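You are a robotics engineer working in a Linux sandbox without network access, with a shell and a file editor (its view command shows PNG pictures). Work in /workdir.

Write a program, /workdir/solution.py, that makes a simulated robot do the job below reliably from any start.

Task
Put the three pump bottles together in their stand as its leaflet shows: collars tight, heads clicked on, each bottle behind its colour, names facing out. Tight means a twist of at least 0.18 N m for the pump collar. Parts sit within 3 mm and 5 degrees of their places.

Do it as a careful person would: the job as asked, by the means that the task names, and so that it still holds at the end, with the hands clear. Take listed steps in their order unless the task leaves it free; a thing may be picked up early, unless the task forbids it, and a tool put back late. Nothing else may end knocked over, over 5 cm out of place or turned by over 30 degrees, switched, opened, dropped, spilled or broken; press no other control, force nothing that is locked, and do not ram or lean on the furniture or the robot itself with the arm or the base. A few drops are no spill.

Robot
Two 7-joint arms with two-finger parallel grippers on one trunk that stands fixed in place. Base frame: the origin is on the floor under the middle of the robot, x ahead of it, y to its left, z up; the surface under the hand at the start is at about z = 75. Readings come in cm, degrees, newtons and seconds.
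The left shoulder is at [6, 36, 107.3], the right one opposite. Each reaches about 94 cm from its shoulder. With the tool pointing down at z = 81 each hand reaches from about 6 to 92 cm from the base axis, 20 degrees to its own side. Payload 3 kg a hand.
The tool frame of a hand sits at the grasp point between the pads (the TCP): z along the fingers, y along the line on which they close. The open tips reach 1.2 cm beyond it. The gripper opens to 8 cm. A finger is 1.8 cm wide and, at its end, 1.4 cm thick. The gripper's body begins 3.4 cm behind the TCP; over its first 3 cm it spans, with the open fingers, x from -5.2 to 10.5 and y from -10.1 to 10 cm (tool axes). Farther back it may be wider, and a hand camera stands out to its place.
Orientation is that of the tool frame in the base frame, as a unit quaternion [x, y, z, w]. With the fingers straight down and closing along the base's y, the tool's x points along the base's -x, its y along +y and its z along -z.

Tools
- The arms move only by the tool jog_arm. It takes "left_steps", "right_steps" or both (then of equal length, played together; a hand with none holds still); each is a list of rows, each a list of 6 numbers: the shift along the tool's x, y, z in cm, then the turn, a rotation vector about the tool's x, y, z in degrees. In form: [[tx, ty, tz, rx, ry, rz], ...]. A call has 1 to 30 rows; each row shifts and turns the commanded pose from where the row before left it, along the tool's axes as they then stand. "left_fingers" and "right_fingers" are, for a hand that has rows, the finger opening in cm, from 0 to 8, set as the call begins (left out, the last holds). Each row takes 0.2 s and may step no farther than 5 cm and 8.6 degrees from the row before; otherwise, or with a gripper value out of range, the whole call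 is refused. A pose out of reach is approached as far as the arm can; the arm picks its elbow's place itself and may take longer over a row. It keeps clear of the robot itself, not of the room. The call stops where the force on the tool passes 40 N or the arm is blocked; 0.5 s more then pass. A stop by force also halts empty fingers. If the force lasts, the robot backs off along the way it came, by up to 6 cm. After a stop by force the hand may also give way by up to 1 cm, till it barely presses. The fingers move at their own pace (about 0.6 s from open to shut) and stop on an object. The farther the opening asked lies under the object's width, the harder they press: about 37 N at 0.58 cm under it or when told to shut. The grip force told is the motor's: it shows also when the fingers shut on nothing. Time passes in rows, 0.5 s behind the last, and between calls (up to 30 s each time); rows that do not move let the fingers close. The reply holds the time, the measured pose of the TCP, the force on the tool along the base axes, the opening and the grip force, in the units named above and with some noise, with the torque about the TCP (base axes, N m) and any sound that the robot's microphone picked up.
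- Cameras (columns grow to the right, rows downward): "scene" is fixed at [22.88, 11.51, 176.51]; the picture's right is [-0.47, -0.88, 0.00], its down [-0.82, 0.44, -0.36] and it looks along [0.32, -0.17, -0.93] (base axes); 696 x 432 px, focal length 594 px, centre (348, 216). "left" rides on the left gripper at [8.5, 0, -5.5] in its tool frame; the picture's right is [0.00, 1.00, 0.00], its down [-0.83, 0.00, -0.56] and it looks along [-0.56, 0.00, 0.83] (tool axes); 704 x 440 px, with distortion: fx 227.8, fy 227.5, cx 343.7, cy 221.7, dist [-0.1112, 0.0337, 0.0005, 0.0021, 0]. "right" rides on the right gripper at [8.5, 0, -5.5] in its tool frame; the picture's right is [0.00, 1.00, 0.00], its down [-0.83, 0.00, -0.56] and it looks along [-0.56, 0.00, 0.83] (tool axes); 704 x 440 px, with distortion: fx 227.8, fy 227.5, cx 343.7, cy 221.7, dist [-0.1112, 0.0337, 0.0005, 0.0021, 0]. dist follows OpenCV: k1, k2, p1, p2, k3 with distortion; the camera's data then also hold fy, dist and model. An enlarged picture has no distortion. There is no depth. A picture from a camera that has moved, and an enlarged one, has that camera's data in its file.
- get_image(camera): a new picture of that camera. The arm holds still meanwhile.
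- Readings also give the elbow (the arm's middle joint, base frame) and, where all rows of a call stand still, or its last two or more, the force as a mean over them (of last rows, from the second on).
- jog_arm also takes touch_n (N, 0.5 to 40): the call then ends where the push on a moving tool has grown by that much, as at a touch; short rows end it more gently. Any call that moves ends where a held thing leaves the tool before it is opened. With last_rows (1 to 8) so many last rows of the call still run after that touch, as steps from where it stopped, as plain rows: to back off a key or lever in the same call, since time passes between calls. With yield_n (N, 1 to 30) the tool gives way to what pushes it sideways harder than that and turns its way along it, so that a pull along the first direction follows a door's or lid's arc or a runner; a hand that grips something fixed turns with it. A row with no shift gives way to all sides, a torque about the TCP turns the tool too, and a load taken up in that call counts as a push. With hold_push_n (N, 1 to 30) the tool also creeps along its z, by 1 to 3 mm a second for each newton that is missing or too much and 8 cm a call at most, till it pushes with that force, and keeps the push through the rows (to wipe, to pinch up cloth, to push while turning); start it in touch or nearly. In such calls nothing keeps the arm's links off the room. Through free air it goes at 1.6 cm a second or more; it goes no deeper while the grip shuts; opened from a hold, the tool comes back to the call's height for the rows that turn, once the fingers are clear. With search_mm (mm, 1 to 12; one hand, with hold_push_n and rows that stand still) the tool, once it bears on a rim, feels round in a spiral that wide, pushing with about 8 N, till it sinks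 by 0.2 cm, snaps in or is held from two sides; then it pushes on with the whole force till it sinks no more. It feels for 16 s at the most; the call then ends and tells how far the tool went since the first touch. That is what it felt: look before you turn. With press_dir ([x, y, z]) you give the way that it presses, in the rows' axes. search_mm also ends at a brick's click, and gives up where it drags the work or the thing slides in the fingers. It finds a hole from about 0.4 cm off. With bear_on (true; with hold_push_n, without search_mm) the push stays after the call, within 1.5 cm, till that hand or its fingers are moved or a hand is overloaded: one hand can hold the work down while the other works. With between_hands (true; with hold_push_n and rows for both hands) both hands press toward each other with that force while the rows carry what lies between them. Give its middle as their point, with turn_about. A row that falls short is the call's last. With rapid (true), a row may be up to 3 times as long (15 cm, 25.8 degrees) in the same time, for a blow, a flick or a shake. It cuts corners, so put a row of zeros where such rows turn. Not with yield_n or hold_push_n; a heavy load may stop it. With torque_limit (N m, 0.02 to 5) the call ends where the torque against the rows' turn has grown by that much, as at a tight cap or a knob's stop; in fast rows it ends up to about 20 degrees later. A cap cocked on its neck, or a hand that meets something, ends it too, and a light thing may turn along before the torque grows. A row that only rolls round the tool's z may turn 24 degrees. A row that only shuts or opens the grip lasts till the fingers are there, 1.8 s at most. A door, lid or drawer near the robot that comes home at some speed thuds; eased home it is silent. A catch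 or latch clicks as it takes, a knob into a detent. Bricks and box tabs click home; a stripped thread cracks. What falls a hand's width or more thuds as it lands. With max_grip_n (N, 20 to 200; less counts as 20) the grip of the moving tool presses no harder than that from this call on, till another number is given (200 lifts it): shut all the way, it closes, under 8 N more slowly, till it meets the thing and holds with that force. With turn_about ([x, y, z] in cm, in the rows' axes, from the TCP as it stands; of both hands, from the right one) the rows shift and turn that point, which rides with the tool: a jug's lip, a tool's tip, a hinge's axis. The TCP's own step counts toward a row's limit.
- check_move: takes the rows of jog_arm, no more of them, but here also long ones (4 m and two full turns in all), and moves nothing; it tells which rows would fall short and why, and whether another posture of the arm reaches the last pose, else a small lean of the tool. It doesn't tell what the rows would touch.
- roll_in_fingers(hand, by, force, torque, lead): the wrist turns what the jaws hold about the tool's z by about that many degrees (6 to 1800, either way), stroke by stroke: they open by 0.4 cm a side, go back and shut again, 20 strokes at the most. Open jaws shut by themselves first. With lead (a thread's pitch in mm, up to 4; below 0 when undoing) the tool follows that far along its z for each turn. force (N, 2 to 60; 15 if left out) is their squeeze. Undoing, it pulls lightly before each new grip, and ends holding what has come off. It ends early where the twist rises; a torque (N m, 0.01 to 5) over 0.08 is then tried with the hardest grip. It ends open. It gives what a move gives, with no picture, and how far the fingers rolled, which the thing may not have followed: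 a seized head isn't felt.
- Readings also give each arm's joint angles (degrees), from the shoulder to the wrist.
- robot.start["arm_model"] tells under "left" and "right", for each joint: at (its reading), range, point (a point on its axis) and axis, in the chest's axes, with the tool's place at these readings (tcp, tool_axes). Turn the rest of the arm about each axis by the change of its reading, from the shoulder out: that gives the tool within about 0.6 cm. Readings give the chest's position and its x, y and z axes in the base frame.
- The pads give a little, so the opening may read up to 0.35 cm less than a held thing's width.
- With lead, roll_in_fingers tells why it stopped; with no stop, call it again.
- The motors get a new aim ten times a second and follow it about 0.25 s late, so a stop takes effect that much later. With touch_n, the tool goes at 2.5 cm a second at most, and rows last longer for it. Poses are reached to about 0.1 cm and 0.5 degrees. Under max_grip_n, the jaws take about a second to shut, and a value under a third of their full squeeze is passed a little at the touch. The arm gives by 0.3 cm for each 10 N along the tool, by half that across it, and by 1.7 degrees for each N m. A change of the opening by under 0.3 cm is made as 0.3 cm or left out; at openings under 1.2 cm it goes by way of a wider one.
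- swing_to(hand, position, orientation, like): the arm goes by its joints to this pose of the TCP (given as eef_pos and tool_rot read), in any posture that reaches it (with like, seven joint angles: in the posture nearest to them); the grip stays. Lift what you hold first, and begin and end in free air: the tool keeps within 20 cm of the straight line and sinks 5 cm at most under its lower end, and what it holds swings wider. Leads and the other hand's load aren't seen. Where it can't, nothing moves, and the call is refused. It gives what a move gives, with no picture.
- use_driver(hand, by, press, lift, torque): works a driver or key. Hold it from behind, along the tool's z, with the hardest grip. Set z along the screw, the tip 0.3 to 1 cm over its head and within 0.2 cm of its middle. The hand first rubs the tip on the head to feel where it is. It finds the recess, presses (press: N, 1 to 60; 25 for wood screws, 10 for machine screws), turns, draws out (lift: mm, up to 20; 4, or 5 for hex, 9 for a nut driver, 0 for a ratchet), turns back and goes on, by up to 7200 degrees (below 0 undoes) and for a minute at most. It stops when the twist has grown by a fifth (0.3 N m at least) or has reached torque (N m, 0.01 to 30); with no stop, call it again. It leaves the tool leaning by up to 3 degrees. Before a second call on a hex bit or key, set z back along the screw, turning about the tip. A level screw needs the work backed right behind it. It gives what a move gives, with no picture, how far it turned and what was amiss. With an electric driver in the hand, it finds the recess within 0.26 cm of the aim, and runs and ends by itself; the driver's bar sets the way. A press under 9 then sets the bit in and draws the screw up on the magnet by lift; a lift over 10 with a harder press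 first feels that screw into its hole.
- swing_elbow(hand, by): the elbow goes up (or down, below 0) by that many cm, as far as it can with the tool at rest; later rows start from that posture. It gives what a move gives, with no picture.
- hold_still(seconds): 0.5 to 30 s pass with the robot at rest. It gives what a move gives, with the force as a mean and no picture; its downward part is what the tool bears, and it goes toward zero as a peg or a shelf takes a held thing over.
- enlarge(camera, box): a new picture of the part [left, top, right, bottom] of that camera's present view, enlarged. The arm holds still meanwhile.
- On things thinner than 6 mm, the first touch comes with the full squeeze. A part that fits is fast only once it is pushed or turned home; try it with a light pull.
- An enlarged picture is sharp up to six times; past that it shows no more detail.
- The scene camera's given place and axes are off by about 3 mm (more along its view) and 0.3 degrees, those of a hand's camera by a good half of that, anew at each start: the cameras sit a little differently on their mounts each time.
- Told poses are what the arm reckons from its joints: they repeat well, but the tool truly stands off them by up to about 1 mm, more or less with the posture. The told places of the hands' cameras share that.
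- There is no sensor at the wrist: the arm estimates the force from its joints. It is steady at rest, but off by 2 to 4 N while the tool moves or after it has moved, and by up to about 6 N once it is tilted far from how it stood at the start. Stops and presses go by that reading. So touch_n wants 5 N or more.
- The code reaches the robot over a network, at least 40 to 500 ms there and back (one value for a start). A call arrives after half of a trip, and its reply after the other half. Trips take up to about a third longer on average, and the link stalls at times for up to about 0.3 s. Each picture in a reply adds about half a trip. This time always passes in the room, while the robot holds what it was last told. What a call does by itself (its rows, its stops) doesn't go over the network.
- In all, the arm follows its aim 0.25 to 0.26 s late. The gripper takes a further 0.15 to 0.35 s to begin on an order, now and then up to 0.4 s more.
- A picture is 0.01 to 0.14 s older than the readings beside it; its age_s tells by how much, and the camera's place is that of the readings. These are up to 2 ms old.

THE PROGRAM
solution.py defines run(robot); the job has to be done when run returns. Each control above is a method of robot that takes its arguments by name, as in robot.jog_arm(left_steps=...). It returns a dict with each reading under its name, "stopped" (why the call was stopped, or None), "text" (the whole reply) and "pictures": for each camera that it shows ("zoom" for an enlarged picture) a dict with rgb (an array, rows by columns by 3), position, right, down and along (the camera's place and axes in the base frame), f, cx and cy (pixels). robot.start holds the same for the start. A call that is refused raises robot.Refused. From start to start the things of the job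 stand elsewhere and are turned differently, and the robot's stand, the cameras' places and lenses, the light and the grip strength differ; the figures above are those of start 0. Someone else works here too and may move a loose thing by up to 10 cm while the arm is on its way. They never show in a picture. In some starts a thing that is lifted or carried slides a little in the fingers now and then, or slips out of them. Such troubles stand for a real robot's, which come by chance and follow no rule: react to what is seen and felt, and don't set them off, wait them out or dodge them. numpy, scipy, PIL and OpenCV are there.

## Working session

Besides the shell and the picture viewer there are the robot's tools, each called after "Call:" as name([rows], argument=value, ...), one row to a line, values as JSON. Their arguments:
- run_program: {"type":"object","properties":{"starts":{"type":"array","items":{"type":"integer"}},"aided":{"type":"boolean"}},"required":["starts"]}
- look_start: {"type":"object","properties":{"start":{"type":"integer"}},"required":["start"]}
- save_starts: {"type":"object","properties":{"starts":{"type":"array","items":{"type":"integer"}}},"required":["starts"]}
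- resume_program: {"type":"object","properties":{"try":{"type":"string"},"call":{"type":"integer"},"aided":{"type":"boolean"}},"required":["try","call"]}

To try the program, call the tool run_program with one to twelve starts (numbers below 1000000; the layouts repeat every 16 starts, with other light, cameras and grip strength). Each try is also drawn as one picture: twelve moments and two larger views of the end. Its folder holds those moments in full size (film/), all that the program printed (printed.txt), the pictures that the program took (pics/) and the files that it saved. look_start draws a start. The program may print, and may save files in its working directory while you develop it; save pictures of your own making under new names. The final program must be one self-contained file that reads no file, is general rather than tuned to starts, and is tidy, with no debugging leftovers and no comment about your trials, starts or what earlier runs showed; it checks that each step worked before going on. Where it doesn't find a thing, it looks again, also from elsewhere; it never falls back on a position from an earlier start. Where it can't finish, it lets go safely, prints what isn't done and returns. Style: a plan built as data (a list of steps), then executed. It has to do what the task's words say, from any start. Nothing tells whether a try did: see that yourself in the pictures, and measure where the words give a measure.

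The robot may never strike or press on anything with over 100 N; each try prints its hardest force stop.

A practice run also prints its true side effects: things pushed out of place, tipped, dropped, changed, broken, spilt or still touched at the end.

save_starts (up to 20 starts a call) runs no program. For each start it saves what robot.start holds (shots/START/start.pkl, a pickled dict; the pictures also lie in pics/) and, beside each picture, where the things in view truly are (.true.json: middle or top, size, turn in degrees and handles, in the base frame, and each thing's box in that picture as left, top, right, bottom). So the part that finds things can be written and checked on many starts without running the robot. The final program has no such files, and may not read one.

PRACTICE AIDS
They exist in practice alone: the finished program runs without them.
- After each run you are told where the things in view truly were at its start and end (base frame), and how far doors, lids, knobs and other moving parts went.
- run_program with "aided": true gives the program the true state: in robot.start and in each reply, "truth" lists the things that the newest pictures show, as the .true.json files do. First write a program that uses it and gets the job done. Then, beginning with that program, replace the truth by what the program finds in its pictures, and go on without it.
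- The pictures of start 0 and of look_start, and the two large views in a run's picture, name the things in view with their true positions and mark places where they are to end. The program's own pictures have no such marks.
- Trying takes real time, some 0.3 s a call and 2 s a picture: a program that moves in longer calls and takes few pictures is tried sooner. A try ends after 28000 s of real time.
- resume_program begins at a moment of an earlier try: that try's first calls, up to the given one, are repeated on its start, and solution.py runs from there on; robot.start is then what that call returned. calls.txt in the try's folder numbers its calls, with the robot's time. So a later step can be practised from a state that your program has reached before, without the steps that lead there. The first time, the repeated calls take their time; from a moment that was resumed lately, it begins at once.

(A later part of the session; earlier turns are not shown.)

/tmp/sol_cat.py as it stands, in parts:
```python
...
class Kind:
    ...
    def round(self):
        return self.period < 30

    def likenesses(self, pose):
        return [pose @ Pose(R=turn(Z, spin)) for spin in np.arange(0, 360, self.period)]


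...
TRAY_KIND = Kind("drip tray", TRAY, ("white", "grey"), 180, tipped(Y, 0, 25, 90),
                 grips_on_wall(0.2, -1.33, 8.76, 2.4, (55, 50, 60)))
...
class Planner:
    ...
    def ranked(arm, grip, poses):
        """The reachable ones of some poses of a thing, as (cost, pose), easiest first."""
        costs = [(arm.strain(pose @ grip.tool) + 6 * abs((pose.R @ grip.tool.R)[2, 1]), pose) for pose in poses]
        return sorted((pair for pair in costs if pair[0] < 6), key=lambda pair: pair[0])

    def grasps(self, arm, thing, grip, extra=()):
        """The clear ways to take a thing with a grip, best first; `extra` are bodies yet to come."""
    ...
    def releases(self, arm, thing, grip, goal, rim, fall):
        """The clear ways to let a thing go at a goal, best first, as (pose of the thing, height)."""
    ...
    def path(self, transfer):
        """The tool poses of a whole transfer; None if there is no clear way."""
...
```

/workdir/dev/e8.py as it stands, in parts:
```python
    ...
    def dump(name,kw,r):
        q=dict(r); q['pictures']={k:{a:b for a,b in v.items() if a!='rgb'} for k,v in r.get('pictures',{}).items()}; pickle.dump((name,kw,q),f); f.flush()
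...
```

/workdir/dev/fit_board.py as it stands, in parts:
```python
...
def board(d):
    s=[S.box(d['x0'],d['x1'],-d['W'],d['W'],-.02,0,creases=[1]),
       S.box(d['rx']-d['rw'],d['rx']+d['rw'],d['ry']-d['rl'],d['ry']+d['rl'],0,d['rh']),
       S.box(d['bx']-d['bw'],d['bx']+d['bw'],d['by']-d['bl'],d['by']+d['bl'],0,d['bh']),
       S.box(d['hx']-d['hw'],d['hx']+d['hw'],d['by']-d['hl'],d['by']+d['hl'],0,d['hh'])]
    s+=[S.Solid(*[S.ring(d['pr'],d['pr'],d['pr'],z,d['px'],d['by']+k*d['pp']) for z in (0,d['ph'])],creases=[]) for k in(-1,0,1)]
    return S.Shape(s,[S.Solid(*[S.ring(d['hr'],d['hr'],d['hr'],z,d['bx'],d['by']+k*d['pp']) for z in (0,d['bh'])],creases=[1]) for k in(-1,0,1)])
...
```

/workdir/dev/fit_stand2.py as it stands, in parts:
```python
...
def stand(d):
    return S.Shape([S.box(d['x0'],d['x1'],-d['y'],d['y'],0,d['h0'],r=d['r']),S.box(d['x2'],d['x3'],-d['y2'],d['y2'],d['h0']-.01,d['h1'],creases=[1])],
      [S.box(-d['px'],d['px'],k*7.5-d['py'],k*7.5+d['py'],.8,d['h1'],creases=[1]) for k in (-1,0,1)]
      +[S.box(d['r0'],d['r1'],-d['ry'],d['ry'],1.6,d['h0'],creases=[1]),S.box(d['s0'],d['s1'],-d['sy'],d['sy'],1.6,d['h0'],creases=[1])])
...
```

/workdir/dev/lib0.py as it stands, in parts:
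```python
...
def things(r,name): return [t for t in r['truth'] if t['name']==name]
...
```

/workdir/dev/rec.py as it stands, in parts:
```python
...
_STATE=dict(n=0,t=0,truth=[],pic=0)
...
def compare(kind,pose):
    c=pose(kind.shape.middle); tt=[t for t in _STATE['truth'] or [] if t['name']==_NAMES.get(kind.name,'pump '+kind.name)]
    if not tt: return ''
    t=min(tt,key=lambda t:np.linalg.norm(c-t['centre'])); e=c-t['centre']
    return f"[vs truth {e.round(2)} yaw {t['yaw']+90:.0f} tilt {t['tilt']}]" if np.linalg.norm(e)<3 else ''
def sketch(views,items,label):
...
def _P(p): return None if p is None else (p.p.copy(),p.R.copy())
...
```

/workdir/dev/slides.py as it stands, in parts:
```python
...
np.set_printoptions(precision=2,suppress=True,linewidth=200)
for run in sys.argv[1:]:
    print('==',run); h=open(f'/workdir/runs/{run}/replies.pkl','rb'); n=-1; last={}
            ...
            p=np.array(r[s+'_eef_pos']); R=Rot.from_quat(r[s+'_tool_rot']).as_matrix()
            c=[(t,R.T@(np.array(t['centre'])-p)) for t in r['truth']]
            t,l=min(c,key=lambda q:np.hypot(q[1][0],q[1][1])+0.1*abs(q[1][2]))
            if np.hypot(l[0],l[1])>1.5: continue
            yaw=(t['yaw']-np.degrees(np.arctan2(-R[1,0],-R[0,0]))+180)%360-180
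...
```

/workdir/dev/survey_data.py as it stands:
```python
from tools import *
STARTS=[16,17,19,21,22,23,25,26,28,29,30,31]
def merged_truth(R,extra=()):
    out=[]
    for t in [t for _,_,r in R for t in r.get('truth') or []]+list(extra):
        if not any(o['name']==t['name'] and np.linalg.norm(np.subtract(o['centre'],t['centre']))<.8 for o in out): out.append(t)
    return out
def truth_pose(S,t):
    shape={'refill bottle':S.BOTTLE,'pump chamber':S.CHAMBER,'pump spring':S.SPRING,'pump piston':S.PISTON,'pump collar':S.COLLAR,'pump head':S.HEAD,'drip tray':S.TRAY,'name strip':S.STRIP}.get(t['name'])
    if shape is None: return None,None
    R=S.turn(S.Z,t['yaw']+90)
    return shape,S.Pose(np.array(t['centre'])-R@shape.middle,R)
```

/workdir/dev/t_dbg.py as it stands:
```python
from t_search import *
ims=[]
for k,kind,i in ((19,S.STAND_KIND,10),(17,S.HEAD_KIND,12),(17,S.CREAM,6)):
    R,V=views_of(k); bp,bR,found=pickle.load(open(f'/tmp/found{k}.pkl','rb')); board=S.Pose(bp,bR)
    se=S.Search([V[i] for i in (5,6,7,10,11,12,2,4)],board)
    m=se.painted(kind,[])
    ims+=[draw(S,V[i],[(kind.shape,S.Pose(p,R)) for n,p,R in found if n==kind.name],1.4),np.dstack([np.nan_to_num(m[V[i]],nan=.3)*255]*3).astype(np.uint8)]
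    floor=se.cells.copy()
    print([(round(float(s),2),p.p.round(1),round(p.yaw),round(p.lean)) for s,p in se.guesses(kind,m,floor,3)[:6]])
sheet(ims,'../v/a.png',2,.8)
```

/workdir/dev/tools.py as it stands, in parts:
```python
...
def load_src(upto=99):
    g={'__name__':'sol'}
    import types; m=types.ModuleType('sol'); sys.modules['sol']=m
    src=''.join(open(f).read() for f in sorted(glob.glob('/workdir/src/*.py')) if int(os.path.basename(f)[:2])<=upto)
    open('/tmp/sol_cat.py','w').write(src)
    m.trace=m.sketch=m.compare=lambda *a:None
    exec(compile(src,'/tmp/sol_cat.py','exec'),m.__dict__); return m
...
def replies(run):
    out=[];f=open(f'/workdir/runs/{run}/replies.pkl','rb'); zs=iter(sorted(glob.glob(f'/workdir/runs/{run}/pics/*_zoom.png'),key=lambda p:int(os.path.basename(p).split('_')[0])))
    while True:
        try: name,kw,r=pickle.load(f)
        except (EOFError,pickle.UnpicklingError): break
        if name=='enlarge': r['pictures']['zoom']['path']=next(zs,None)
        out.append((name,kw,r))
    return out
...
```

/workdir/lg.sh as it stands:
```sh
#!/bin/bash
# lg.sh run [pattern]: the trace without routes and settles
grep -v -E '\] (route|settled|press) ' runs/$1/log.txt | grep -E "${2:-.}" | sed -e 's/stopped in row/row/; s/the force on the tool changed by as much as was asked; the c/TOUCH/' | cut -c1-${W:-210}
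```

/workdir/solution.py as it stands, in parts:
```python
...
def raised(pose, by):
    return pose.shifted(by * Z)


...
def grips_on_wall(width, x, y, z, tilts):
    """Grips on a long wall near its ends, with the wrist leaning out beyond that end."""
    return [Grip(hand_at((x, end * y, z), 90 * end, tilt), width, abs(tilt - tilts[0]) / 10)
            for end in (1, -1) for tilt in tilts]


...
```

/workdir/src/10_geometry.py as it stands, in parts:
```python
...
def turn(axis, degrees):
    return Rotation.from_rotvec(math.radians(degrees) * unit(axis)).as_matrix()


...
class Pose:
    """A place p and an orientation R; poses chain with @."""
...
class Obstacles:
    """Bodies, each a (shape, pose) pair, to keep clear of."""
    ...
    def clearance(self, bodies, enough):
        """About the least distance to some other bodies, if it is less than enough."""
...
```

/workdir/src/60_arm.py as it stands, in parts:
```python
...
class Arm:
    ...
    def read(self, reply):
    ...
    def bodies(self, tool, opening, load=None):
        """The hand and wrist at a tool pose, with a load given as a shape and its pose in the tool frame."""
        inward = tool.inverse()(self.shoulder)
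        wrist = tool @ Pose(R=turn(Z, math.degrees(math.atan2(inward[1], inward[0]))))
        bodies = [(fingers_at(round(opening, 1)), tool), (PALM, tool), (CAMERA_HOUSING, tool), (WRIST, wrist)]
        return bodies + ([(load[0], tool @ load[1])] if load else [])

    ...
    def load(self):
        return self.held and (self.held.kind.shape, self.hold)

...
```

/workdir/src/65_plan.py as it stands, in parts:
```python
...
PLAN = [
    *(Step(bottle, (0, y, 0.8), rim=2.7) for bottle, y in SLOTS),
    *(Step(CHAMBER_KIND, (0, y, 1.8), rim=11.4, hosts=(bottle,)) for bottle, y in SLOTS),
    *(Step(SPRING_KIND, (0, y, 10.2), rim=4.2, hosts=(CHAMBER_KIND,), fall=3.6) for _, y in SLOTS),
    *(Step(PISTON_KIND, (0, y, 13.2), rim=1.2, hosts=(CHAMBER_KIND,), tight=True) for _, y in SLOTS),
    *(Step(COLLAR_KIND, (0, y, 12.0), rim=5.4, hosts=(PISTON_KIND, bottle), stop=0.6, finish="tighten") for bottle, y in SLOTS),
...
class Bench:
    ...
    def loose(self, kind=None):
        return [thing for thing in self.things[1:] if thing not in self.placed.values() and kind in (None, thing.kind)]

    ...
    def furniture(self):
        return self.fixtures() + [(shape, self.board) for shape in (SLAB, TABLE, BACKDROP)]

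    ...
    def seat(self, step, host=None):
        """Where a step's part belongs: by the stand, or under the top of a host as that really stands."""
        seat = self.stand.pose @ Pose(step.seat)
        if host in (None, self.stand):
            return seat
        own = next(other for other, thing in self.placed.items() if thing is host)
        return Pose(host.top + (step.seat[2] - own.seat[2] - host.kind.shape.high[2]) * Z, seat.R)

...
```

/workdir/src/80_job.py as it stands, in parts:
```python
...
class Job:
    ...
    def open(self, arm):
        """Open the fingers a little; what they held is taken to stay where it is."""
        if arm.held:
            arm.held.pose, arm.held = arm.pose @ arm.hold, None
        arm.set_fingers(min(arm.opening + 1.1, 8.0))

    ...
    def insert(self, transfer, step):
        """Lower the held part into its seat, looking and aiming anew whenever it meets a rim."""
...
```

```bash
cd /workdir; W=200 ./lg.sh 022_start32 | sed -n '/STEP put in the piston (left)/,/TROUBLE put in the drip/p' | grep -v -E 'found (chamber|piston|spring|head|collar|name)' | sed -e 's/\[vs truth//' | cut -c1-190 | head -64; grep ' press ' runs/022_start32/log.txt | head -16 | cut -c1-100
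```

```text
[386 p84 454s] STEP put in the piston (left)
[387 p84 454s] transfer piston <[40.45 17.75 76.3 ] yaw 0.0 lean 0.0> right cost 0.00 open 2.40 height 0.00
[395 p86 462s] relocated piston <[40.62 17.63 76.12] yaw 0.0 lean 0.2> moved [ 0.16 -0.12 -0.18] [0.96 0.96]  [ 0.02 -0.07 -0.08] yaw -57 tilt 0]
[400 p86 469s] gripped piston 0.72 [-0.8 -0.4  0.7]
[410 p90 477s] hold piston kept [ 0.02 -0.01  0.01] 0.25 slid [ 0.05 -0.   -0.06] 1.74 [0.93 0.9 ]  [-0.05 -0.03 -0.02] yaw -57 tilt 1]
[410 p90 477s] relocated chamber <[63.56 -1.74 77.96] yaw -0.4 lean 0.3> moved [-0.12  0.03  0.08] [0.95 0.96]  [-0.1  -0.04 -0.04] yaw 0 tilt 0]
[429 p90 500s] inserted piston height -0.06 force 13.10  [-0.  -0.1 -0.1] yaw -57 tilt 1]
[433 p90 505s] short right [69.38 -1.79 97.36] for [69.56 -1.67 97.82] 0.16 [ 14.8  37.4  18.1  80.5 -12.1  64.2  34.8]
[438 p92 507s] relocated chamber <[63.56 -1.77 77.98] yaw -0.4 lean 0.4> moved [ 0.   -0.03  0.02] [0.91 0.94]  [-0.1  -0.06 -0.02] yaw 0 tilt 0]
[438 p92 507s] relocated piston <[63.67 -1.73 89.33] yaw -0.4 lean 0.5> moved [ 0.03  0.03 -0.05] [0.94 0.96]  [-0.04 -0.02 -0.07] yaw -57 tilt 1]
[438 p92 507s] CHECK put in the piston (left) <[ 0.03  0.03 -0.05] yaw -0.0 lean 0.8> spin 0.00
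[438 p92 507s] STEP put in the piston (middle)
[439 p92 507s] transfer piston <[56.71  5.43 76.26] yaw 0.0 lean 0.0> right cost 0.00 open 2.40 height 0.00
[447 p94 517s] relocated piston <[56.83  5.42 76.11] yaw -0.0 lean 0.1> moved [ 0.11 -0.01 -0.15] [0.96 0.97]  [ 0.03 -0.08 -0.09] yaw 42 tilt 0]
[455 p94 526s] gripped piston 0.64 [-0.8 -1.3  1. ]
[466 p98 537s] hold piston kept [ 0.01 -0.02 -0.04] 0.25 slid [-0.14 -0.02  0.04] 0.63 [0.9 0.9]  [-0.06 -0.   -0.1 ] yaw -52 tilt 2]
[466 p98 537s] relocated chamber <[63.55 -8.96 77.77] yaw -0.4 lean 0.1> moved [ 0.06 -0.01 -0.16] [0.66 0.77]  [-0.05 -0.08 -0.23] yaw 0 tilt 0]
[491 p98 566s] inserted piston height 0.03 force 27.60  [-0.01 -0.07 -0.11] yaw -55 tilt 1]
[494 p98 570s] short right [63.36 -8.98 95.53] for [63.56 -8.95 96.16] 0.67 [  7.8  22.7  19.3 106.8 -10.7  51.6  32.7]
[500 p100 574s] relocated chamber <[63.54 -9.01 77.91] yaw -0.4 lean 0.1> moved [-0.01 -0.05  0.14] [0.85 0.89]  [-0.05 -0.02 -0.09] yaw 0 tilt 0]
[500 p100 574s] relocated piston <[63.48 -9.04 89.34] yaw -90.4 lean 0.6> moved [-0.08 -0.01  0.03] [0.95 0.96]  [-0.02 -0.02 -0.06] yaw -55 tilt 1]
[500 p100 574s] CHECK put in the piston (middle) <[-0.08 -0.01  0.03] yaw -90.0 lean 1.0> spin 0.00
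[500 p100 574s] STEP put in the piston (right)
[501 p100 574s] transfer piston <[48.02  5.24 76.14] yaw 0.0 lean 0.0> right cost 0.00 open 2.40 height 0.00
[509 p102 583s] relocated piston <[48.06  5.12 76.2 ] yaw 0.0 lean 0.1> moved [ 0.04 -0.12  0.06] [0.95 0.93]  [-0.04 -0.08  0.  ] yaw 59 tilt 0]
[517 p102 592s] gripped piston 0.72 [-0.4 -1.2  0.8]
[528 p106 602s] hold piston kept [-0.01  0.01  0.02] 0.66 slid [-0.    0.02 -0.05] 2.37 [0.9  0.91]  [ 0.    0.02 -0.11] yaw 58 tilt 1]
[528 p106 602s] relocated chamber <[ 63.59 -16.35  77.92] yaw -0.4 lean 0.3> moved [-0.05  0.02  0.01] [0.93 0.95]  [-0.08 -0.04 -0.08] yaw -2 tilt 0]
[548 p106 625s] inserted piston height -0.02 force 12.70  [ 0.   -0.09 -0.1 ] yaw 58 tilt 1]
[557 p108 633s] relocated chamber <[ 63.51 -16.36  77.9 ] yaw -0.4 lean 0.3> moved [-0.07 -0.01 -0.02] [0.88 0.93]  [-0.05 -0.05 -0.1 ] yaw -2 tilt 0]
[557 p108 633s] relocated piston <[ 63.46 -16.33  89.38] yaw -0.4 lean 0.6> moved [-0.12  0.02  0.08] [0.95 0.95]  [-0.15 -0.1  -0.02] yaw 58 tilt 1]
[557 p108 633s] CHECK put in the piston (right) <[-0.12  0.02  0.09] yaw -0.0 lean 1.0> spin 0.00
[557 p108 633s] STEP tighten the collar (left)
[558 p108 633s] transfer collar <[ 56.88 -26.54  76.23] yaw 0.0 lean 0.0> right cost 0.00 open 5.10 height 0.00
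[568 p110 642s] relocated collar <[ 56.96 -26.57  76.04] yaw -0.0 lean 0.3> moved [ 0.08 -0.03 -0.2 ] [0.89 0.9 ]  [-0.03 -0.08 -0.16] yaw 0 tilt 0]
[576 p110 652s] gripped collar 3.32 [-0.8 -0.7  0.6]
[586 p114 661s] hold collar kept [-0.12 -0.01 -0.03] 0.33 slid [-0.15 -0.01 -0.01] 0.38 [0.9  0.92]  [ 0.08 -0.09 -0.2 ] yaw -15 tilt 2]
[586 p114 661s] relocated piston <[63.53 -1.75 89.4 ] yaw -0.4 lean 0.8> moved [-0.13 -0.02  0.07] [0.95 0.94]  [-0.14 -0.03 -0.  ] yaw -57 tilt 1]
[586 p114 661s] relocated amber bottle <[63.72 -1.66 76.94] yaw -0.2 lean 0.4> moved [0.09 0.02 0.02] [0.92 0.93]  [-0.02 -0.08 -0.06] yaw 0 tilt 0]
[593 p114 672s] inserted collar height 0.55 end 0.60 [-0.7 -0.3  2.1]  [ 0.08 -0.05 -0.12] yaw -15 tilt 1]
[600 p114 697s] rolled None [63.63 -1.63 90.93] -60.10 on: [-0.0, 0.01, 107.3] | chest axes: [[1.0, 0.0, 0.0], [0.0, 1.0, 0.0], [0.0, 0.0, 1.0]] | fingers rolled: 240.0 | strokes: 2  [-0.08 
[606 p114 722s] rolled None [63.6  -1.66 90.66] -60.16 on: [-0.0, 0.01, 107.3] | chest axes: [[1.0, 0.0, 0.0], [0.0, 1.0, 0.0], [0.0, 0.0, 1.0]] | fingers rolled: 240.0 | strokes: 2  [-0.08 
[608 p114 744s] rolled None [63.74 -1.66 90.43] -60.83 on: [-0.0, 0.01, 107.3] | chest axes: [[1.0, 0.0, 0.0], [0.0, 1.0, 0.0], [0.0, 0.0, 1.0]] | fingers rolled: 240.0 | strokes: 2  [-0.08 
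[614 p114 765s] rolled the twist at the wrist rose to the torque asked for [63.62 -1.65 90.46] -17.25 1.0, 0.0], [0.0, 0.0, 1.0]] | fingers rolled: 12.0 | strokes: 2 | stopped: the twist at 
[623 p114 776s] twist 5 0.07 0.52 0.22  [-0.08 -0.07 -0.06] yaw -27 tilt 0]
[638 p117 790s] relocated stand <[63.7  -9.16 76.11] yaw -0.1 lean 0.3> moved [-0.06 -0.08  0.09] [0.94 0.94] 
[638 p117 790s] relocated amber bottle <[63.63 -1.7  76.93] yaw -0.6 lean 0.1> moved [-0.01  0.06 -0.2 ] [0.   0.94]  [-0.07 -0.08 -0.07] yaw 0 tilt 0]
[638 p117 790s] relocated collar <[63.63 -1.66 88.07] yaw -15.1 lean 0.7> moved [-0.1   0.29 -0.26] [0.68 0.88]  [-0.06 -0.07 -0.13] yaw -23 tilt 0]
[638 p117 790s] CHECK tighten the collar (left) <[-0.1   0.29 -0.26] yaw -15.0 lean 0.9> spin 0.20
[638 p117 790s] STEP tighten the collar (middle)
[639 p117 790s] transfer collar <[ 56.9  -34.04  76.25] yaw 0.0 lean 0.0> right cost 0.00 open 5.10 height 0.10
[647 p119 800s] relocated collar <[ 56.93 -34.07  76.12] yaw -0.0 lean 0.1> moved [ 0.02 -0.04 -0.13] [0.88 0.88] 
[655 p119 810s] gripped collar 3.36 [-0.3 -0.7  0. ]
[665 p123 820s] hold collar kept [-0.11 -0.02  0.06] 0.47 slid [-0.14 -0.02  0.08] 0.50 [0.9  0.91] 
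[665 p123 820s] relocated piston <[63.48 -9.04 89.37] yaw -90.1 lean 0.3> moved [-0.12  0.26 -0.06] [0.92 0.92]  [-0.12 -0.03 -0.03] yaw -55 tilt 0]
[665 p123 820s] relocated cream bottle <[63.81 -9.04 76.92] yaw -0.1 lean 1.1> moved [ 0.19  0.12 -0.06] [0.74 0.83]  [-0.01 -0.03 -0.09] yaw 0 tilt 0]
[669 p123 828s] inserted collar height 0.64 end 0.60 [ 0.1  0.  -0.1] 
[673 p123 850s] rolled None [63.6  -8.99 90.88] -60.00 on: [-0.0, 0.01, 107.3] | chest axes: [[1.0, 0.0, 0.0], [0.0, 1.0, 0.0], [0.0, 0.0, 1.0]] | fingers rolled: 240.0 | strokes: 2 
[677 p123 874s] rolled None [63.53 -9.06 90.77] -60.26 on: [-0.0, 0.01, 107.3] | chest axes: [[1.0, 0.0, 0.0], [0.0, 1.0, 0.0], [0.0, 0.0, 1.0]] | fingers rolled: 240.0 | strokes: 2 
[683 p123 900s] rolled None [63.61 -9.09 90.49] -60.57 on: [-0.0, 0.01, 107.3] | chest axes: [[1.0, 0.0, 0.0], [0.0, 1.0, 0.0], [0.0, 0.0, 1.0]] | fingers rolled: 240.0 | strokes: 3 
[687 p123 919s] rolled the twist at the wrist rose to the torque asked for [63.54 -8.97 90.39] -27.29 1.0, 0.0], [0.0, 0.0, 1.0]] | fingers rolled: 12.0 | strokes: 2 | stopped: the twist at 
[693 p123 928s] twist 2 0.14 0.51 0.14 
[705 p126 938s] relocated stand <[63.69 -9.04 76.09] yaw -0.1 lean 0.3> moved [-0.01  0.12 -0.02] [0.95 0.95] 
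[705 p126 938s] relocated cream bottle <[63.67 -9.05 76.92] yaw 0.1 lean 0.1> moved [-0.14 -0.13  0.02] [0.   0.92]  [-0.03 -0.06 -0.08] yaw 0 tilt 0]
[414 p90 482s] press [63.65 -1.68 94.52] [-0.6 -0.8  1.6] False
[415 p90 483s] press [63.61 -1.73 94.34] [-1.  -0.6  1.3] False
[416 p90 484s] press [63.61 -1.71 94.19] [-0.8 -0.6  1.8] False
[417 p90 486s] press [63.66 -1.7  94.05] [ 0.  -0.7  0.5] False
[418 p90 487s] press [63.67 -1.68 94.02] [-0.1 -0.3  3.3] False
[419 p90 488s] press [63.69 -1.65 93.83] [-1.   0.2  3. ] False
[420 p90 489s] press [63.65 -1.66 93.71] [-1.  -0.5  4.2] False
[421 p90 490s] press [63.62 -1.67 93.66] [0.  0.9 5.2] False
[422 p90 492s] press [63.66 -1.64 93.52] [-0.6 -0.6  5.7] False
[423 p90 493s] press [63.64 -1.68 93.44] [-0.2 -0.1  6.6] False
[424 p90 494s] press [63.64 -1.66 93.34] [0.6 0.1 6.9] False
[425 p90 495s] press [63.62 -1.68 93.24] [ 0.7 -0.3  8. ] False
[426 p90 496s] press [63.7  -1.68 93.09] [-0.6  0.1  8. ] False
[427 p90 497s] press [63.69 -1.68 93.08] [-0.5 -0.2 11.6] False
[428 p90 498s] press [63.7  -1.68 93.08] [-1.  -0.5 13.3] False
[429 p90 500s] press [63.7  -1.68 93.06] [-1.8 -1.3 14.7] False
```

```bash
cd /workdir; cat > dev/sum.py <<'E'
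import sys,re,glob
for run in sorted(glob.glob(f'/workdir/runs/{sys.argv[1]}*')):
    L=open(run+'/log.txt').read().split('\n'); out=[]; cur=None
    for l in L:
        if '] STEP' in l: cur=[l.split('STEP ')[1].replace('put in the ','').replace('tighten the ','').replace('click on the ','').replace(' bottle','').replace(' (left)','L').replace(' (middle)','M').replace(' (right)','R'),0,'']; out.append(cur)
        elif cur is None: continue
        elif '] inserted' in l: cur[1]+=1
        elif '] stage' in l: cur[2]+=' STAGE'
        elif '] CHECK' in l:
            m=re.search(r'<\[(.*?)\] yaw \S+ lean (\S+)> spin (\S+)',l); v=[float(x) for x in m[1].split()]; d=sum(x*x for x in v)**.5
            if d>0.22 or float(m[2])>2.5 or abs(float(m[3]))>2.5: cur[2]+=f' d{d:.2f}/l{m[2]}/s{float(m[3]):.0f}'
        elif '] TROUBLE' in l: cur[2]+=' !'+l.split(']')[0][1:].split()[0]+' '+re.sub(r'^.*?TROUBLE (put in|tighten|click on) the \w+( bottle| tray| strip)?( \(\w+\))? ','',l)[:45]
    print(run.split('/')[-1],L[-2][:40],'; '.join(f"{a}{'x%d'%b if b>1 else ''}{c}" for a,b,c in out if b>1 or c)[:int(sys.argv[2]) if len(sys.argv)>2 else 600])
E
python3 dev/sum.py 022; python3 dev/slides.py $(ls runs | grep ^022) | grep -v -E 'roll_in' | awk '{print}' | cut -c1-150 | grep -v -E 'collar.*rows 3 ' | head -70
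```

```text
022_start32 [1144 p248 1577s] cpu 164.51 collarL d0.40/l0.9/s0; collarM d0.22/l0.8/s0; collarR !728 the blue bottle is not where it was; headL d0.33/l0.2/s-0; headM d0.38/l0.8/s-0; headR d0.25/l0.3/s0; drip tray !990 neither hand can take the drip tray; drip tray !1007 neither hand can take the drip tray; drip tray !1041 neither hand can take the drip tray; drip tray !1075 neither hand can take the drip tray; drip tray !1109 neither hand can take the drip tray; drip tray !1143 neither hand can take the drip tray
022_start33 [360 p105 553s] cpu 86.17 cream !86 the left arm stopped: stopped in row 3 (left ; cream !122 there is no clear way for the left arm; cream !181 there is no clear way for the left arm; cream !235 there is no clear way for the left arm; cream !292 there is no clear way for the left arm; cream !348 there is no clear way for the left arm
022_start34 [1116 p235 1767s] cpu 161.58 springMx2; collarR d0.24/l0.1/s-2; headL d0.23/l0.2/s0; headM d0.34/l0.3/s0; headR d0.27/l0.9/s0; drip tray !962 neither hand can take the drip tray; drip tray !979 neither hand can take the drip tray; drip tray !1013 neither hand can take the drip tray; drip tray !1047 neither hand can take the drip tray; drip tray !1081 neither hand can take the drip tray; drip tray !1115 neither hand can take the drip tray
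022_start36 [1127 p239 1686s] cpu 159.38 chamberM !234 the chamber is not seen in its place; collarL d0.23/l0.7/s-1; headL d0.44/l0.7/s-0; headM d0.41/l0.6/s-0; headR d0.31/l0.4/s0; drip tray !980 neither hand can take the drip tray; drip tray !997 neither hand can take the drip tray; drip tray !1029 neither hand can take the drip tray; drip tray !1061 neither hand can take the drip tray; drip tray !1093 neither hand can take the drip tray; drip tray !1125 neither hand can take the drip tray
022_start37 [1146 p239 1577s] cpu 153.90 collarL d0.34/l0.8/s0; collarRx2; headM d0.22/l0.6/s-0; headR d0.34/l0.3/s-6 d0.22/l0.2/s0; drip tray !992 neither hand can take the drip tray; drip tray !1009 neither hand can take the drip tray; drip tray !1043 neither hand can take the drip tray; drip tray !1077 neither hand can take the drip tray; drip tray !1111 neither hand can take the drip tray; drip tray !1145 neither hand can take the drip tray
022_start39 [520 p156 725s] cpu 145.29 springLx3; springR !365 neither hand can take the spring; springR !383 neither hand can take the spring; springR !417 neither hand can take the spring; springR !451 neither hand can take the spring; springR !485 neither hand can take the spring; springR !519 neither hand can take the spring
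022_start40 [901 p211 1291s] cpu 162.82 amber STAGE; collarL !595 the collar is not where it was; collarL d0.39/l0.6/s0; collarR !746 neither hand can take the collar; collarR !764 neither hand can take the collar; collarR !798 neither hand can take the collar; collarR !832 neither hand can take the collar; collarR !866 neither hand can take the collar; collarR !900 neither hand can take the collar
022_start42 [775 p156 1103s] cpu 101.96 amber STAGE; chamberRx2; springRx6 !500 the spring would not go in; collarL !767 the left arm fell short; collarL !769 the left arm fell short; collarL !770 the left arm fell short; collarL !771 the left arm fell short; collarL !772 the left arm fell short; collarL !773 the left arm fell short
== 022_start32
44 jog_arm left refill bottle d [ 0.   -0.04  0.1 ] dyaw 5 dtilt 0 w 2.64 rows 3   [69.59 -1.57 96.46]
468 jog_arm right pump piston d [0.   0.02 0.26] dyaw -3 dtilt 0 w 0.72 rows 3   [63.45 -8.89 94.38]
666 jog_arm right pump piston d [-0.29 -0.35 -1.49] dyaw -0 dtilt 0 w 3.36 rows 2   [63.4  -9.11 97.55]
667 jog_arm right pump piston d [-0.    0.   -1.24] dyaw -0 dtilt 0 w 3.36 rows 3   [63.4  -9.1  96.31]
669 jog_arm right pump piston d [ 0.2   0.08 -5.28] dyaw -6 dtilt 1 w 3.36 rows 15 touch  [63.46 -8.99 91.16]
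790 jog_arm right pump piston d [ 0.12  0.07 -1.48] dyaw 0 dtilt 0 w 3.32 rows 2   [ 63.33 -16.3   97.57]
791 jog_arm right pump piston d [ 0.03 -0.01 -1.24] dyaw 0 dtilt 0 w 3.32 rows 3   [ 63.38 -16.3   96.33]
796 jog_arm right pump piston d [ 0.18  0.08 -5.17] dyaw -1 dtilt 1 w 3.32 rows 15 touch  [ 63.4  -16.39  91.13]
855 jog_arm right pump piston d [-0.11 -0.28 -1.5 ] dyaw 0 dtilt 0 w 2.48 rows 2   [63.69 -1.54 97.3 ]
856 jog_arm right pump piston d [-0.02 -0.02 -1.2 ] dyaw 0 dtilt 0 w 2.48 rows 3   [63.68 -1.53 96.1 ]
861 jog_arm right pump piston d [ 0.02  0.14 -0.79] dyaw 0 dtilt 1 w 2.48 rows 4 touch  [63.71 -1.69 95.52]
876 jog_arm right pump piston d [-0.04 -0.03 -0.29] dyaw -0 dtilt 0 w 2.48 rows 3   [63.7  -1.65 94.64]
912 jog_arm right pump piston d [ 0.16  0.1  -1.56] dyaw -0 dtilt 0 w 2.48 rows 2   [63.49 -9.02 97.2 ]
913 jog_arm right pump piston d [-0.05  0.11 -1.19] dyaw 0 dtilt 0 w 2.48 rows 3   [63.47 -9.13 96.01]
916 jog_arm right pump piston d [ 0.05  0.02 -0.54] dyaw -0 dtilt 1 w 2.48 rows 3 touch  [63.75 -9.1  95.41]
931 jog_arm right pump piston d [-0.02 -0.08 -0.32] dyaw -0 dtilt 0 w 2.48 rows 3   [63.73 -9.12 94.51]
965 jog_arm right pump piston d [-0.01  0.01 -1.46] dyaw -0 dtilt 0 w 2.48 rows 2   [ 63.59 -16.42  97.1 ]
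966 jog_arm right pump piston d [ 0.02  0.01 -1.17] dyaw -0 dtilt 0 w 2.48 rows 3   [ 63.62 -16.43  95.93]
967 jog_arm right pump piston d [ 0.02  0.01 -0.43] dyaw 0 dtilt 0 w 2.48 rows 3 touch  [ 63.64 -16.44  95.5 ]
981 jog_arm right pump piston d [-0.05  0.   -0.27] dyaw 0 dtilt 0 w 2.48 rows 3   [ 63.63 -16.43  94.66]
== 022_start33
== 022_start34
250 jog_arm right pump chamber d [-0.04 -0.05 -0.02] dyaw 21 dtilt 1 w 1.83 rows 10   [ 64.49 -11.51 106.9 ]
687 jog_arm right pump piston d [-0.35 -0.3  -1.53] dyaw -0 dtilt 0 w 3.4 rows 2   [58.38 -4.04 97.28]
688 jog_arm right pump piston d [ 0.    0.05 -1.13] dyaw 0 dtilt 0 w 3.4 rows 3   [58.38 -4.09 96.15]
690 jog_arm right pump piston d [-0.11  0.14  0.1 ] dyaw -0 dtilt 0 w 3.4 rows 2   [58.36 -4.11 96.26]
691 jog_arm right pump piston d [ 0.04 -0.22 -0.02] dyaw 0 dtilt 0 w 3.4 rows 2   [58.39 -3.96 96.24]
693 jog_arm right pump piston d [ 0.09 -0.08 -5.3 ] dyaw -7 dtilt 0 w 3.4 rows 15 touch  [58.47 -4.04 91.06]
757 jog_arm right pump piston d [-0.29 -0.19 -1.23] dyaw 0 dtilt 0 w 3.39 rows 2   [ 58.04 -11.34  97.6 ]
758 jog_arm right pump piston d [ 0.01 -0.01 -1.17] dyaw 0 dtilt 0 w 3.39 rows 3   [ 58.06 -11.34  96.43]
760 jog_arm right pump piston d [0.17 0.04 0.1 ] dyaw 1 dtilt 0 w 3.39 rows 2   [ 58.3  -11.49  96.43]
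762 jog_arm right pump piston d [-0.    0.15 -0.14] dyaw -1 dtilt 0 w 3.39 rows 2   [ 58.25 -11.5   96.32]
763 jog_arm right pump piston d [ 0.13 -0.16 -5.24] dyaw -5 dtilt 1 w 3.4 rows 15 touch  [ 58.49 -11.6   91.18]
825 jog_arm left pump piston d [ 0.23 -0.11 -1.36] dyaw 1 dtilt 0 w 2.48 rows 2   [58.7   3.38 97.29]
826 jog_arm left pump piston d [-0.01  0.04 -1.18] dyaw 0 dtilt 0 w 2.48 rows 3   [58.7   3.34 96.11]
828 jog_arm left pump piston d [ 0.03  0.02 -0.41] dyaw 0 dtilt -1 w 2.48 rows 3 touch  [58.69  3.35 95.56]
841 jog_arm left pump piston d [ 0.04  0.01 -0.25] dyaw 0 dtilt 0 w 2.48 rows 3   [58.68  3.31 94.81]
879 jog_arm right pump piston d [ 0.2   0.22 -1.21] dyaw 0 dtilt 0 w 2.48 rows 2   [58.44 -3.93 97.57]
880 jog_arm right pump piston d [-0.02 -0.   -1.19] dyaw 0 dtilt 0 w 2.48 rows 3   [58.43 -3.94 96.38]
882 jog_arm right pump piston d [-0.01  0.07 -0.86] dyaw 0 dtilt 0 w 2.48 rows 4 touch  [58.69 -4.04 95.54]
895 jog_arm right pump piston d [ 0.01  0.02 -0.31] dyaw 0 dtilt 0 w 2.48 rows 3   [58.73 -4.02 94.69]
932 jog_arm right pump piston d [ 0.2   0.04 -1.66] dyaw -0 dtilt 0 w 2.48 rows 2   [ 58.38 -11.37  97.25]
933 jog_arm right pump piston d [ 0.05 -0.   -1.16] dyaw 0 dtilt 0 w 2.48 rows 3   [ 58.43 -11.37  96.09]
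938 jog_arm right pump piston d [-0.05  0.02 -0.45] dyaw 0 dtilt -2 w 2.48 rows 3 touch  [ 58.71 -11.4   95.55]
953 jog_arm right pump piston d [-0.02  0.01 -0.27] dyaw -0 dtilt 0 w 2.48 rows 3   [ 58.67 -11.37  94.66]
== 022_start36
698 jog_arm right pump piston d [ 0.01  0.05 -1.4 ] dyaw 0 dtilt 0 w 3.42 rows 2   [ 73.37 -14.06  97.58]
699 jog_arm right pump piston d [-0.05 -0.03 -1.24] dyaw 0 dtilt 0 w 3.42 rows 3   [ 73.33 -14.03  96.34]
704 jog_arm right pump piston d [ 0.33  0.05 -5.27] dyaw -0 dtilt 1 w 3.42 rows 15 touch  [ 73.55 -13.97  91.06]
767 jog_arm right pump piston d [ 0.03  0.16 -1.41] dyaw 0 dtilt 0 w 3.4 rows 2   [ 73.45 -21.53  97.59]
768 jog_arm right pump piston d [-0.03  0.02 -1.23] dyaw -0 dtilt 0 w 3.4 rows 3   [ 73.42 -21.54  96.36]
773 jog_arm right pump piston d [ 0.27 -0.12 -5.28] dyaw 1 dtilt 0 w 3.4 rows 15 touch  [ 73.58 -21.42  91.08]
836 jog_arm right pump piston d [ 0.02  0.28 -1.31] dyaw 0 dtilt 0 w 2.5 rows 2   [73.59 -6.58 97.22]
837 jog_arm right pump piston d [-0.03 -0.01 -1.23] dyaw 0 dtilt 0 w 2.5 rows 3   [73.56 -6.58 95.99]
842 jog_arm right pump piston d [ 0.1  -0.09 -0.67] dyaw 0 dtilt 0 w 2.5 rows 4 touch  [73.7  -6.59 95.45]
856 jog_arm right pump piston d [ 0.07  0.02 -0.22] dyaw 0 dtilt -1 w 2.5 rows 3   [73.7  -6.59 94.73]
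892 jog_arm right pump piston d [ 0.02 -0.06 -1.54] dyaw -0 dtilt 0 w 2.5 rows 2   [ 73.52 -13.86  97.26]
893 jog_arm right pump piston d [-0.03  0.08 -1.2 ] dyaw -0 dtilt 0 w 2.5 rows 3   [ 73.51 -13.94  96.06]
898 jog_arm right pump piston d [ 0.06  0.06 -0.38] dyaw 0 dtilt 0 w 2.5 rows 3 touch  [ 73.54 -13.9   95.5 ]
913 jog_arm right pump piston d [-0.02  0.03 -0.34] dyaw -0 dtilt 0 w 2.5 rows 3   [ 73.59 -13.93  94.6 ]
948 jog_arm right pump piston d [ 0.17 -0.26 -1.41] dyaw -0 dtilt 0 w 2.5 rows 2   [ 73.5  -21.2   97.25]
949 jog_arm right pump piston d [-0.03  0.03 -1.13] dyaw -0 dtilt 0 w 2.5 rows 3   [ 73.47 -21.24  96.12]
954 jog_arm right pump piston d [ 0.06  0.14 -0.68] dyaw 0 dtilt 0 w 2.5 rows 3 touch  [ 73.54 -21.39  95.58]
970 jog_arm right pump piston d [-0.03  0.03 -0.24] dyaw 0 dtilt 1 w 2.5 rows 3   [ 73.55 -21.4   94.68]
== 022_start37
665 jog_arm right pump piston d [-0.22 -0.18 -1.54] dyaw -0 dtilt 0 w 3.39 rows 2   [58.52  1.1  97.37]
666 jog_arm right pump piston d [-0.03  0.01 -1.17] dyaw 0 dtilt 0 w 3.39 rows 3   [58.5   1.08 96.2 ]
671 jog_arm right pump piston d [ 0.11  0.13 -5.09] dyaw 0 dtilt 1 w 3.39 rows 14 touch  [58.65  0.97 91.11]
743 jog_arm right pump piston d [-0.4  -0.13 -1.05] dyaw 0 dtilt 0 w 3.33 rows 2   [58.46 -6.46 97.94]
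```

```bash
cd /workdir; ls dev; sed -n 1,60p dev/t_plan.py 2>/dev/null | cut -c1-220; python3 - <<'E'
import re
s=open('/workdir/dev/slides.py').read()
s=s.replace("for t in r['truth']]\n","for t in r['truth'] if abs(W.get(t['name'].split()[-1],9)-r[s+'_grip_width'])<0.11]\n            if not c: continue\n")
s=s.replace("for run in sys.argv[1:]:","W=dict(bottle=2.65,chamber=1.83,spring=1.17,piston=.7,collar=3.38,head=2.45,tray=.22,strip=.35)\nfor run in sys.argv[1:]:")
s=s.replace("if np.hypot(l[0],l[1])>1.5: continue","if np.hypot(l[0],l[1])>(12 if t['name'].split()[-1] in('tray','strip') else 1.5 if 'head' not in t['name'] else 2.2) or (t['name'].split()[-1] in('collar','head') and p[2]<96.5 and p[2]>89): continue")
open('/workdir/dev/slides.py','w').write(s)
E
python3 dev/slides.py $(ls runs | grep ^022) | cut -c1-150 | head -50
```

```text
calls.py
cam0.py
dimfit.py
e1.py
e2.py
e3.py
e4.py
e5.py
e6.py
e7.py
e8.py
ed.py
fit_board.py
fit_fingers.py
fit_fingers2.py
fit_parts.py
fit_stand.py
fit_stand2.py
fit_tray.py
lag.py
lib0.py
rec.py
slides.py
sum.py
survey_data.py
t_cal.py
t_cal2.py
t_cal3.py
t_dbg.py
t_search.py
tools.py
== 022_start32
44 jog_arm left refill bottle d [ 0.   -0.04  0.1 ] dyaw 5 dtilt 0 w 2.64 rows 3   [69.59 -1.57 96.46]
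468 jog_arm right pump piston d [0.   0.02 0.26] dyaw -3 dtilt 0 w 0.72 rows 3   [63.45 -8.89 94.38]
== 022_start33
== 022_start34
250 jog_arm right pump chamber d [-0.04 -0.05 -0.02] dyaw 21 dtilt 1 w 1.83 rows 10   [ 64.49 -11.51 106.9 ]
== 022_start36
== 022_start37
== 022_start39
84 jog_arm left refill bottle d [0.   0.02 0.05] dyaw 4 dtilt 1 w 2.67 rows 3   [64.62  0.83 96.36]
== 022_start40
== 022_start42
72 jog_arm left refill bottle d [0.02 0.1  0.16] dyaw 5 dtilt 0 w 2.65 rows 3   [59.76  3.35 96.45]
541 jog_arm right pump spring d [0.07 0.1  0.04] dyaw 7 dtilt 1 w 1.13 rows 3   [30.23 -2.66 81.52]
634 jog_arm right pump piston d [-0.01  0.03  0.19] dyaw -4 dtilt 0 w 0.71 rows 10   [59.83 -4.41 98.83]
```

```bash
cd /workdir; mkdir -p dev/old; mv dev/e[0-9].py dev/fit_*.py dev/t_cal*.py dev/t_dbg.py dev/dimfit.py dev/cam0.py dev/lib0.py dev/survey_data.py dev/old/ 
cat >> dev/rec.py <<'E'
_SF=[]
def _state(job,tag):
    b=job.bench
    if not _SF: _SF.append(open('states.pkl','wb'))
    _pickle.dump(dict(tag=tag,n=_STATE['n'],board=_P(b.board),things=[_P(t.pose) for t in b.things],placed={PLAN.index(k):b.things.index(t) for k,t in b.placed.items()},
        arms=[(_P(a.aim),a.opening,a.joints) for a in job.arms]),_SF[0]); _SF[0].flush()
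_do=Job.do
def _do2(s,step):
    _state(s,('do',PLAN.index(step)))
    try: return _do(s,step)
    except Trouble as t:
        _state(s,('trouble',PLAN.index(step),str(t))); raise
Job.do=_do2
E
cat > dev/scene.py <<'E'
import sys,pickle; sys.path.insert(0,'/workdir/dev')
from tools import *
S=load_src(80); Pose=S.Pose
class Fake:
    class Refused(Exception): pass
    def __init__(s):
        s.start=pickle.load(open('/workdir/runs/022_start32/replies.pkl','rb'))[2]
        for k in('left','right'): s.start['pictures'][k]['rgb']=np.zeros((440,704,3))
    def check_move(s,**k): return {'text':''}
def job0():
    j=S.Job(Fake())
    for a in j.arms: a.aim=a.pose=a.rest; a.opening=8.0
    return j
def synth(bx,by,upto,loose=()):
    j=job0(); b=j.bench; b.board=Pose((bx,by,76.2)); b.stand.pose=b.board@Pose((8.26,0,0))
    for st in S.PLAN[:upto]:
        t=b.loose(st.kind)[0]; t.pose=b.seat(st); b.placed[st]=t
    for kind,pose in loose:
        next(t for t in b.loose(kind) if not t.pose).pose=pose
    return j
def states(run):
    out=[];h=open(f'/workdir/runs/{run}/states.pkl','rb')
    while True:
        try: out.append(pickle.load(h))
        except Exception: return out
def P(x): return None if x is None else Pose(*x)
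def from_state(st):
    j=job0(); b=j.bench; b.board=P(st['board'])
    for t,p in zip(b.things,st['things']): t.pose=P(p)
    b.placed={S.PLAN[k]:b.things[v] for k,v in st['placed'].items()}
    for a,(aim,o,q) in zip(j.arms,st['arms']): a.aim=a.pose=P(aim); a.opening=o; a.joints=q
    return j
def at(x,y,z=76.2,yaw=0): return Pose((x,y,z),S.turn(S.Z,yaw))
def why(j,thing,step):
    pl=j.planner; goal=j.bench.seat(step)
    for arm in j.arms:
        for g in thing.kind.grips:
            if g.cost>=3: continue
            pk=pl.ranked(arm,g,thing.kind.likenesses(thing.pose)); pt=pl.ranked(arm,g,thing.kind.likenesses(goal))
            gr=pl.grasps(arm,thing,g) if pk else []; rl=list(S.islice(pl.releases(arm,thing,g,goal,step.rim,max(step.fall,step.stop)),2)) if pt else []
            print(arm.side,'cost %.1f'%g.cost,g.tool.p.round(1),'picks',[round(c,1) for c,_ in pk[:2]],'puts',[round(c,1) for c,_ in pt[:2]],'grasps',len(gr),'releases',[round(h,1) for _,h in rl])
E
cat > /tmp/t1.py <<'E'
from scene import *
j=synth(55.4,-9,18,[(S.TRAY_KIND,at(46.5,-10.5,yaw=36)),(S.STRIP_KIND,at(43.5,16))])
t=j.bench.loose(S.TRAY_KIND)[0]; why(j,t,S.PLAN[18])
arm=j.arms[0]
for g in S.TRAY_KIND.grips[:1]+S.TRAY_KIND.grips[3:4]:
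  for name,base in(('pick',t.pose),('put',j.bench.seat(S.PLAN[18]))):
    tool=base@g.tool
    for i,body in enumerate(arm.bodies(tool,1.2)):
        for nm,o in [('furn%d'%k,b) for k,b in enumerate(j.bench.furniture())]+[(x.kind.name,x.body) for x in j.bench.things if x.pose]:
            c=S.Obstacles([o]).clearance([body],1)
            if c<0.3: print(name,i,nm,round(c,2))
E
PYTHONPATH=dev python3 /tmp/t1.py
```

```text
Traceback (most recent call last):
  File "/tmp/t1.py", line 1, in <module>
    from scene import *
  File "/workdir/dev/scene.py", line 2, in <module>
    from tools import *
  File "/workdir/dev/tools.py", line 2, in <module>
    import numpy as np, cv2
ModuleNotFoundError: No module named 'cv2'
```

```bash
cd /workdir; cat > py <<'E'
#!/bin/bash
cd /workdir; OMP_NUM_THREADS=1 PYTHONPATH=/workdir/dev:$PYTHONPATH python3 "$@"
E
chmod +x py; ./py /tmp/t1.py
```

```text
left cost 0.0 [-1.3  8.8  2.4] picks [np.float64(5.7)] puts [] grasps 0 releases []
left cost 0.5 [-1.3  8.8  2.4] picks [np.float64(5.2)] puts [] grasps 0 releases []
left cost 0.5 [-1.3  8.8  2.4] picks [np.float64(5.7)] puts [] grasps 0 releases []
left cost 0.0 [-1.3 -8.8  2.4] picks [np.float64(5.6)] puts [] grasps 0 releases []
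left cost 0.5 [-1.3 -8.8  2.4] picks [np.float64(5.2)] puts [] grasps 0 releases []
left cost 0.5 [-1.3 -8.8  2.4] picks [np.float64(5.6)] puts [] grasps 0 releases []
right cost 0.0 [-1.3  8.8  2.4] picks [np.float64(0.5), np.float64(0.7)] puts [np.float64(0.7)] grasps 0 releases [np.float64(0.0)]
right cost 0.5 [-1.3  8.8  2.4] picks [np.float64(0.5), np.float64(0.7)] puts [np.float64(0.4)] grasps 0 releases []
right cost 0.5 [-1.3  8.8  2.4] picks [np.float64(0.5), np.float64(0.7)] puts [np.float64(0.9)] grasps 0 releases [np.float64(0.0)]
right cost 0.0 [-1.3 -8.8  2.4] picks [np.float64(0.5), np.float64(0.7)] puts [np.float64(1.0)] grasps 0 releases []
right cost 0.5 [-1.3 -8.8  2.4] picks [np.float64(0.5), np.float64(0.7)] puts [np.float64(0.8)] grasps 0 releases []
right cost 0.5 [-1.3 -8.8  2.4] picks [np.float64(0.5), np.float64(0.7)] puts [np.float64(1.3)] grasps 0 releases []
pick 0 drip tray 0.04
put 0 stand 0.21
pick 0 drip tray 0.04
pick 1 stand -0.4
pick 1 blue bottle -1.71
pick 1 collar -0.06
put 0 stand 0.21
```

```bash
cd /workdir; grep -n -i -E "tray|strip" runs/017*/solution.py | head -20 | cut -c1-200; cat > /tmp/t1.py <<'E'
from scene import *
j=synth(55.4,-9,18,[(S.TRAY_KIND,at(40,-10.5,yaw=0)),(S.STRIP_KIND,at(43.4,16))])
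arm=j.arms[1]
def cl(tool,opening,bodies): return S.Obstacles(bodies).clearance(arm.bodies(tool,opening),2)
t=j.bench.loose(S.TRAY_KIND)[0]; seat=j.bench.seat(S.PLAN[18])
for tilt in (45,50,55,60):
  for y,z in ((8.76,2.4),(8.4,2.4),(8.4,2.2),(8.0,2.4),(8.0,2.2),(7.6,2.2)):
    g=S.grips_on_wall(0.2,-1.33,y,z,(tilt,))[0]
    print(tilt,y,z,'self %.2f'%cl(t.pose@g.tool,1.2,[t.body]),'board %.2f'%cl(t.pose@g.tool,1.2,[(S.SLAB,j.bench.board)]),'put',[round(cl(S.raised(seat@g.tool,h),1.2,j.bench.bodies([t])),2) for h in (0,1,2,3.75)])
E
./py /tmp/t1.py | sed 's/np.float64//g'
```

```text
45 8.76 2.4 self 0.05 board 0.88 put [(-0.28), (-0.28), (-0.28), (0.19)]
45 8.4 2.4 self 0.05 board 0.68 put [(-0.64), (-0.64), (-0.64), (-0.1)]
45 8.4 2.2 self 0.01 board 0.54 put [(-0.06), (-0.64), (-0.64), (-0.2)]
45 8.0 2.4 self 0.05 board 0.85 put [(-0.86), (-0.86), (-0.86), (-0.38)]
45 8.0 2.2 self 0.01 board 0.68 put [(-0.06), (-0.86), (-0.86), (-0.42)]
45 7.6 2.2 self 0.01 board 0.68 put [(-0.06), (-0.97), (-0.99), (-0.7)]
50 8.76 2.4 self 0.00 board 0.82 put [(0.04), (0.04), (0.04), (0.4)]
50 8.4 2.4 self 0.00 board 0.73 put [(-0.32), (-0.32), (-0.32), (0.1)]
50 8.4 2.2 self 0.03 board 0.58 put [(-0.03), (-0.32), (-0.32), (-0.01)]
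50 8.0 2.4 self 0.00 board 0.91 put [(-0.72), (-0.72), (-0.72), (-0.17)]
50 8.0 2.2 self 0.03 board 0.71 put [(-0.03), (-0.72), (-0.72), (-0.31)]
50 7.6 2.2 self 0.03 board 0.71 put [(-0.03), (-0.86), (-0.8), (-0.61)]
55 8.76 2.4 self 0.04 board 0.39 put [(0.21), (0.3), (0.36), (0.59)]
55 8.4 2.4 self 0.04 board 0.39 put [(-0.0), (-0.0), (-0.0), (0.29)]
55 8.4 2.2 self 0.02 board 0.19 put [(-0.0), (-0.0), (-0.0), (0.19)]
55 8.0 2.4 self 0.04 board 0.39 put [(-0.4), (-0.4), (-0.4), (-0.05)]
55 8.0 2.2 self 0.02 board 0.19 put [(-0.4), (-0.4), (-0.4), (-0.15)]
55 7.6 2.2 self 0.02 board 0.19 put [(-0.8), (-0.8), (-0.8), (-0.45)]
60 8.76 2.4 self 0.01 board -0.18 put [(0.26), (0.54), (0.63), (0.76)]
60 8.4 2.4 self 0.01 board -0.18 put [(0.26), (0.29), (0.29), (0.45)]
60 8.4 2.2 self -0.01 board -0.38 put [(0.06), (0.29), (0.26), (0.35)]
60 8.0 2.4 self 0.01 board -0.18 put [(-0.11), (-0.11), (-0.11), (0.11)]
60 8.0 2.2 self 0.00 board -0.38 put [(-0.11), (-0.11), (-0.11), (0.01)]
60 7.6 2.2 self 0.00 board -0.38 put [(-0.51), (-0.51), (-0.51), (-0.34)]
```

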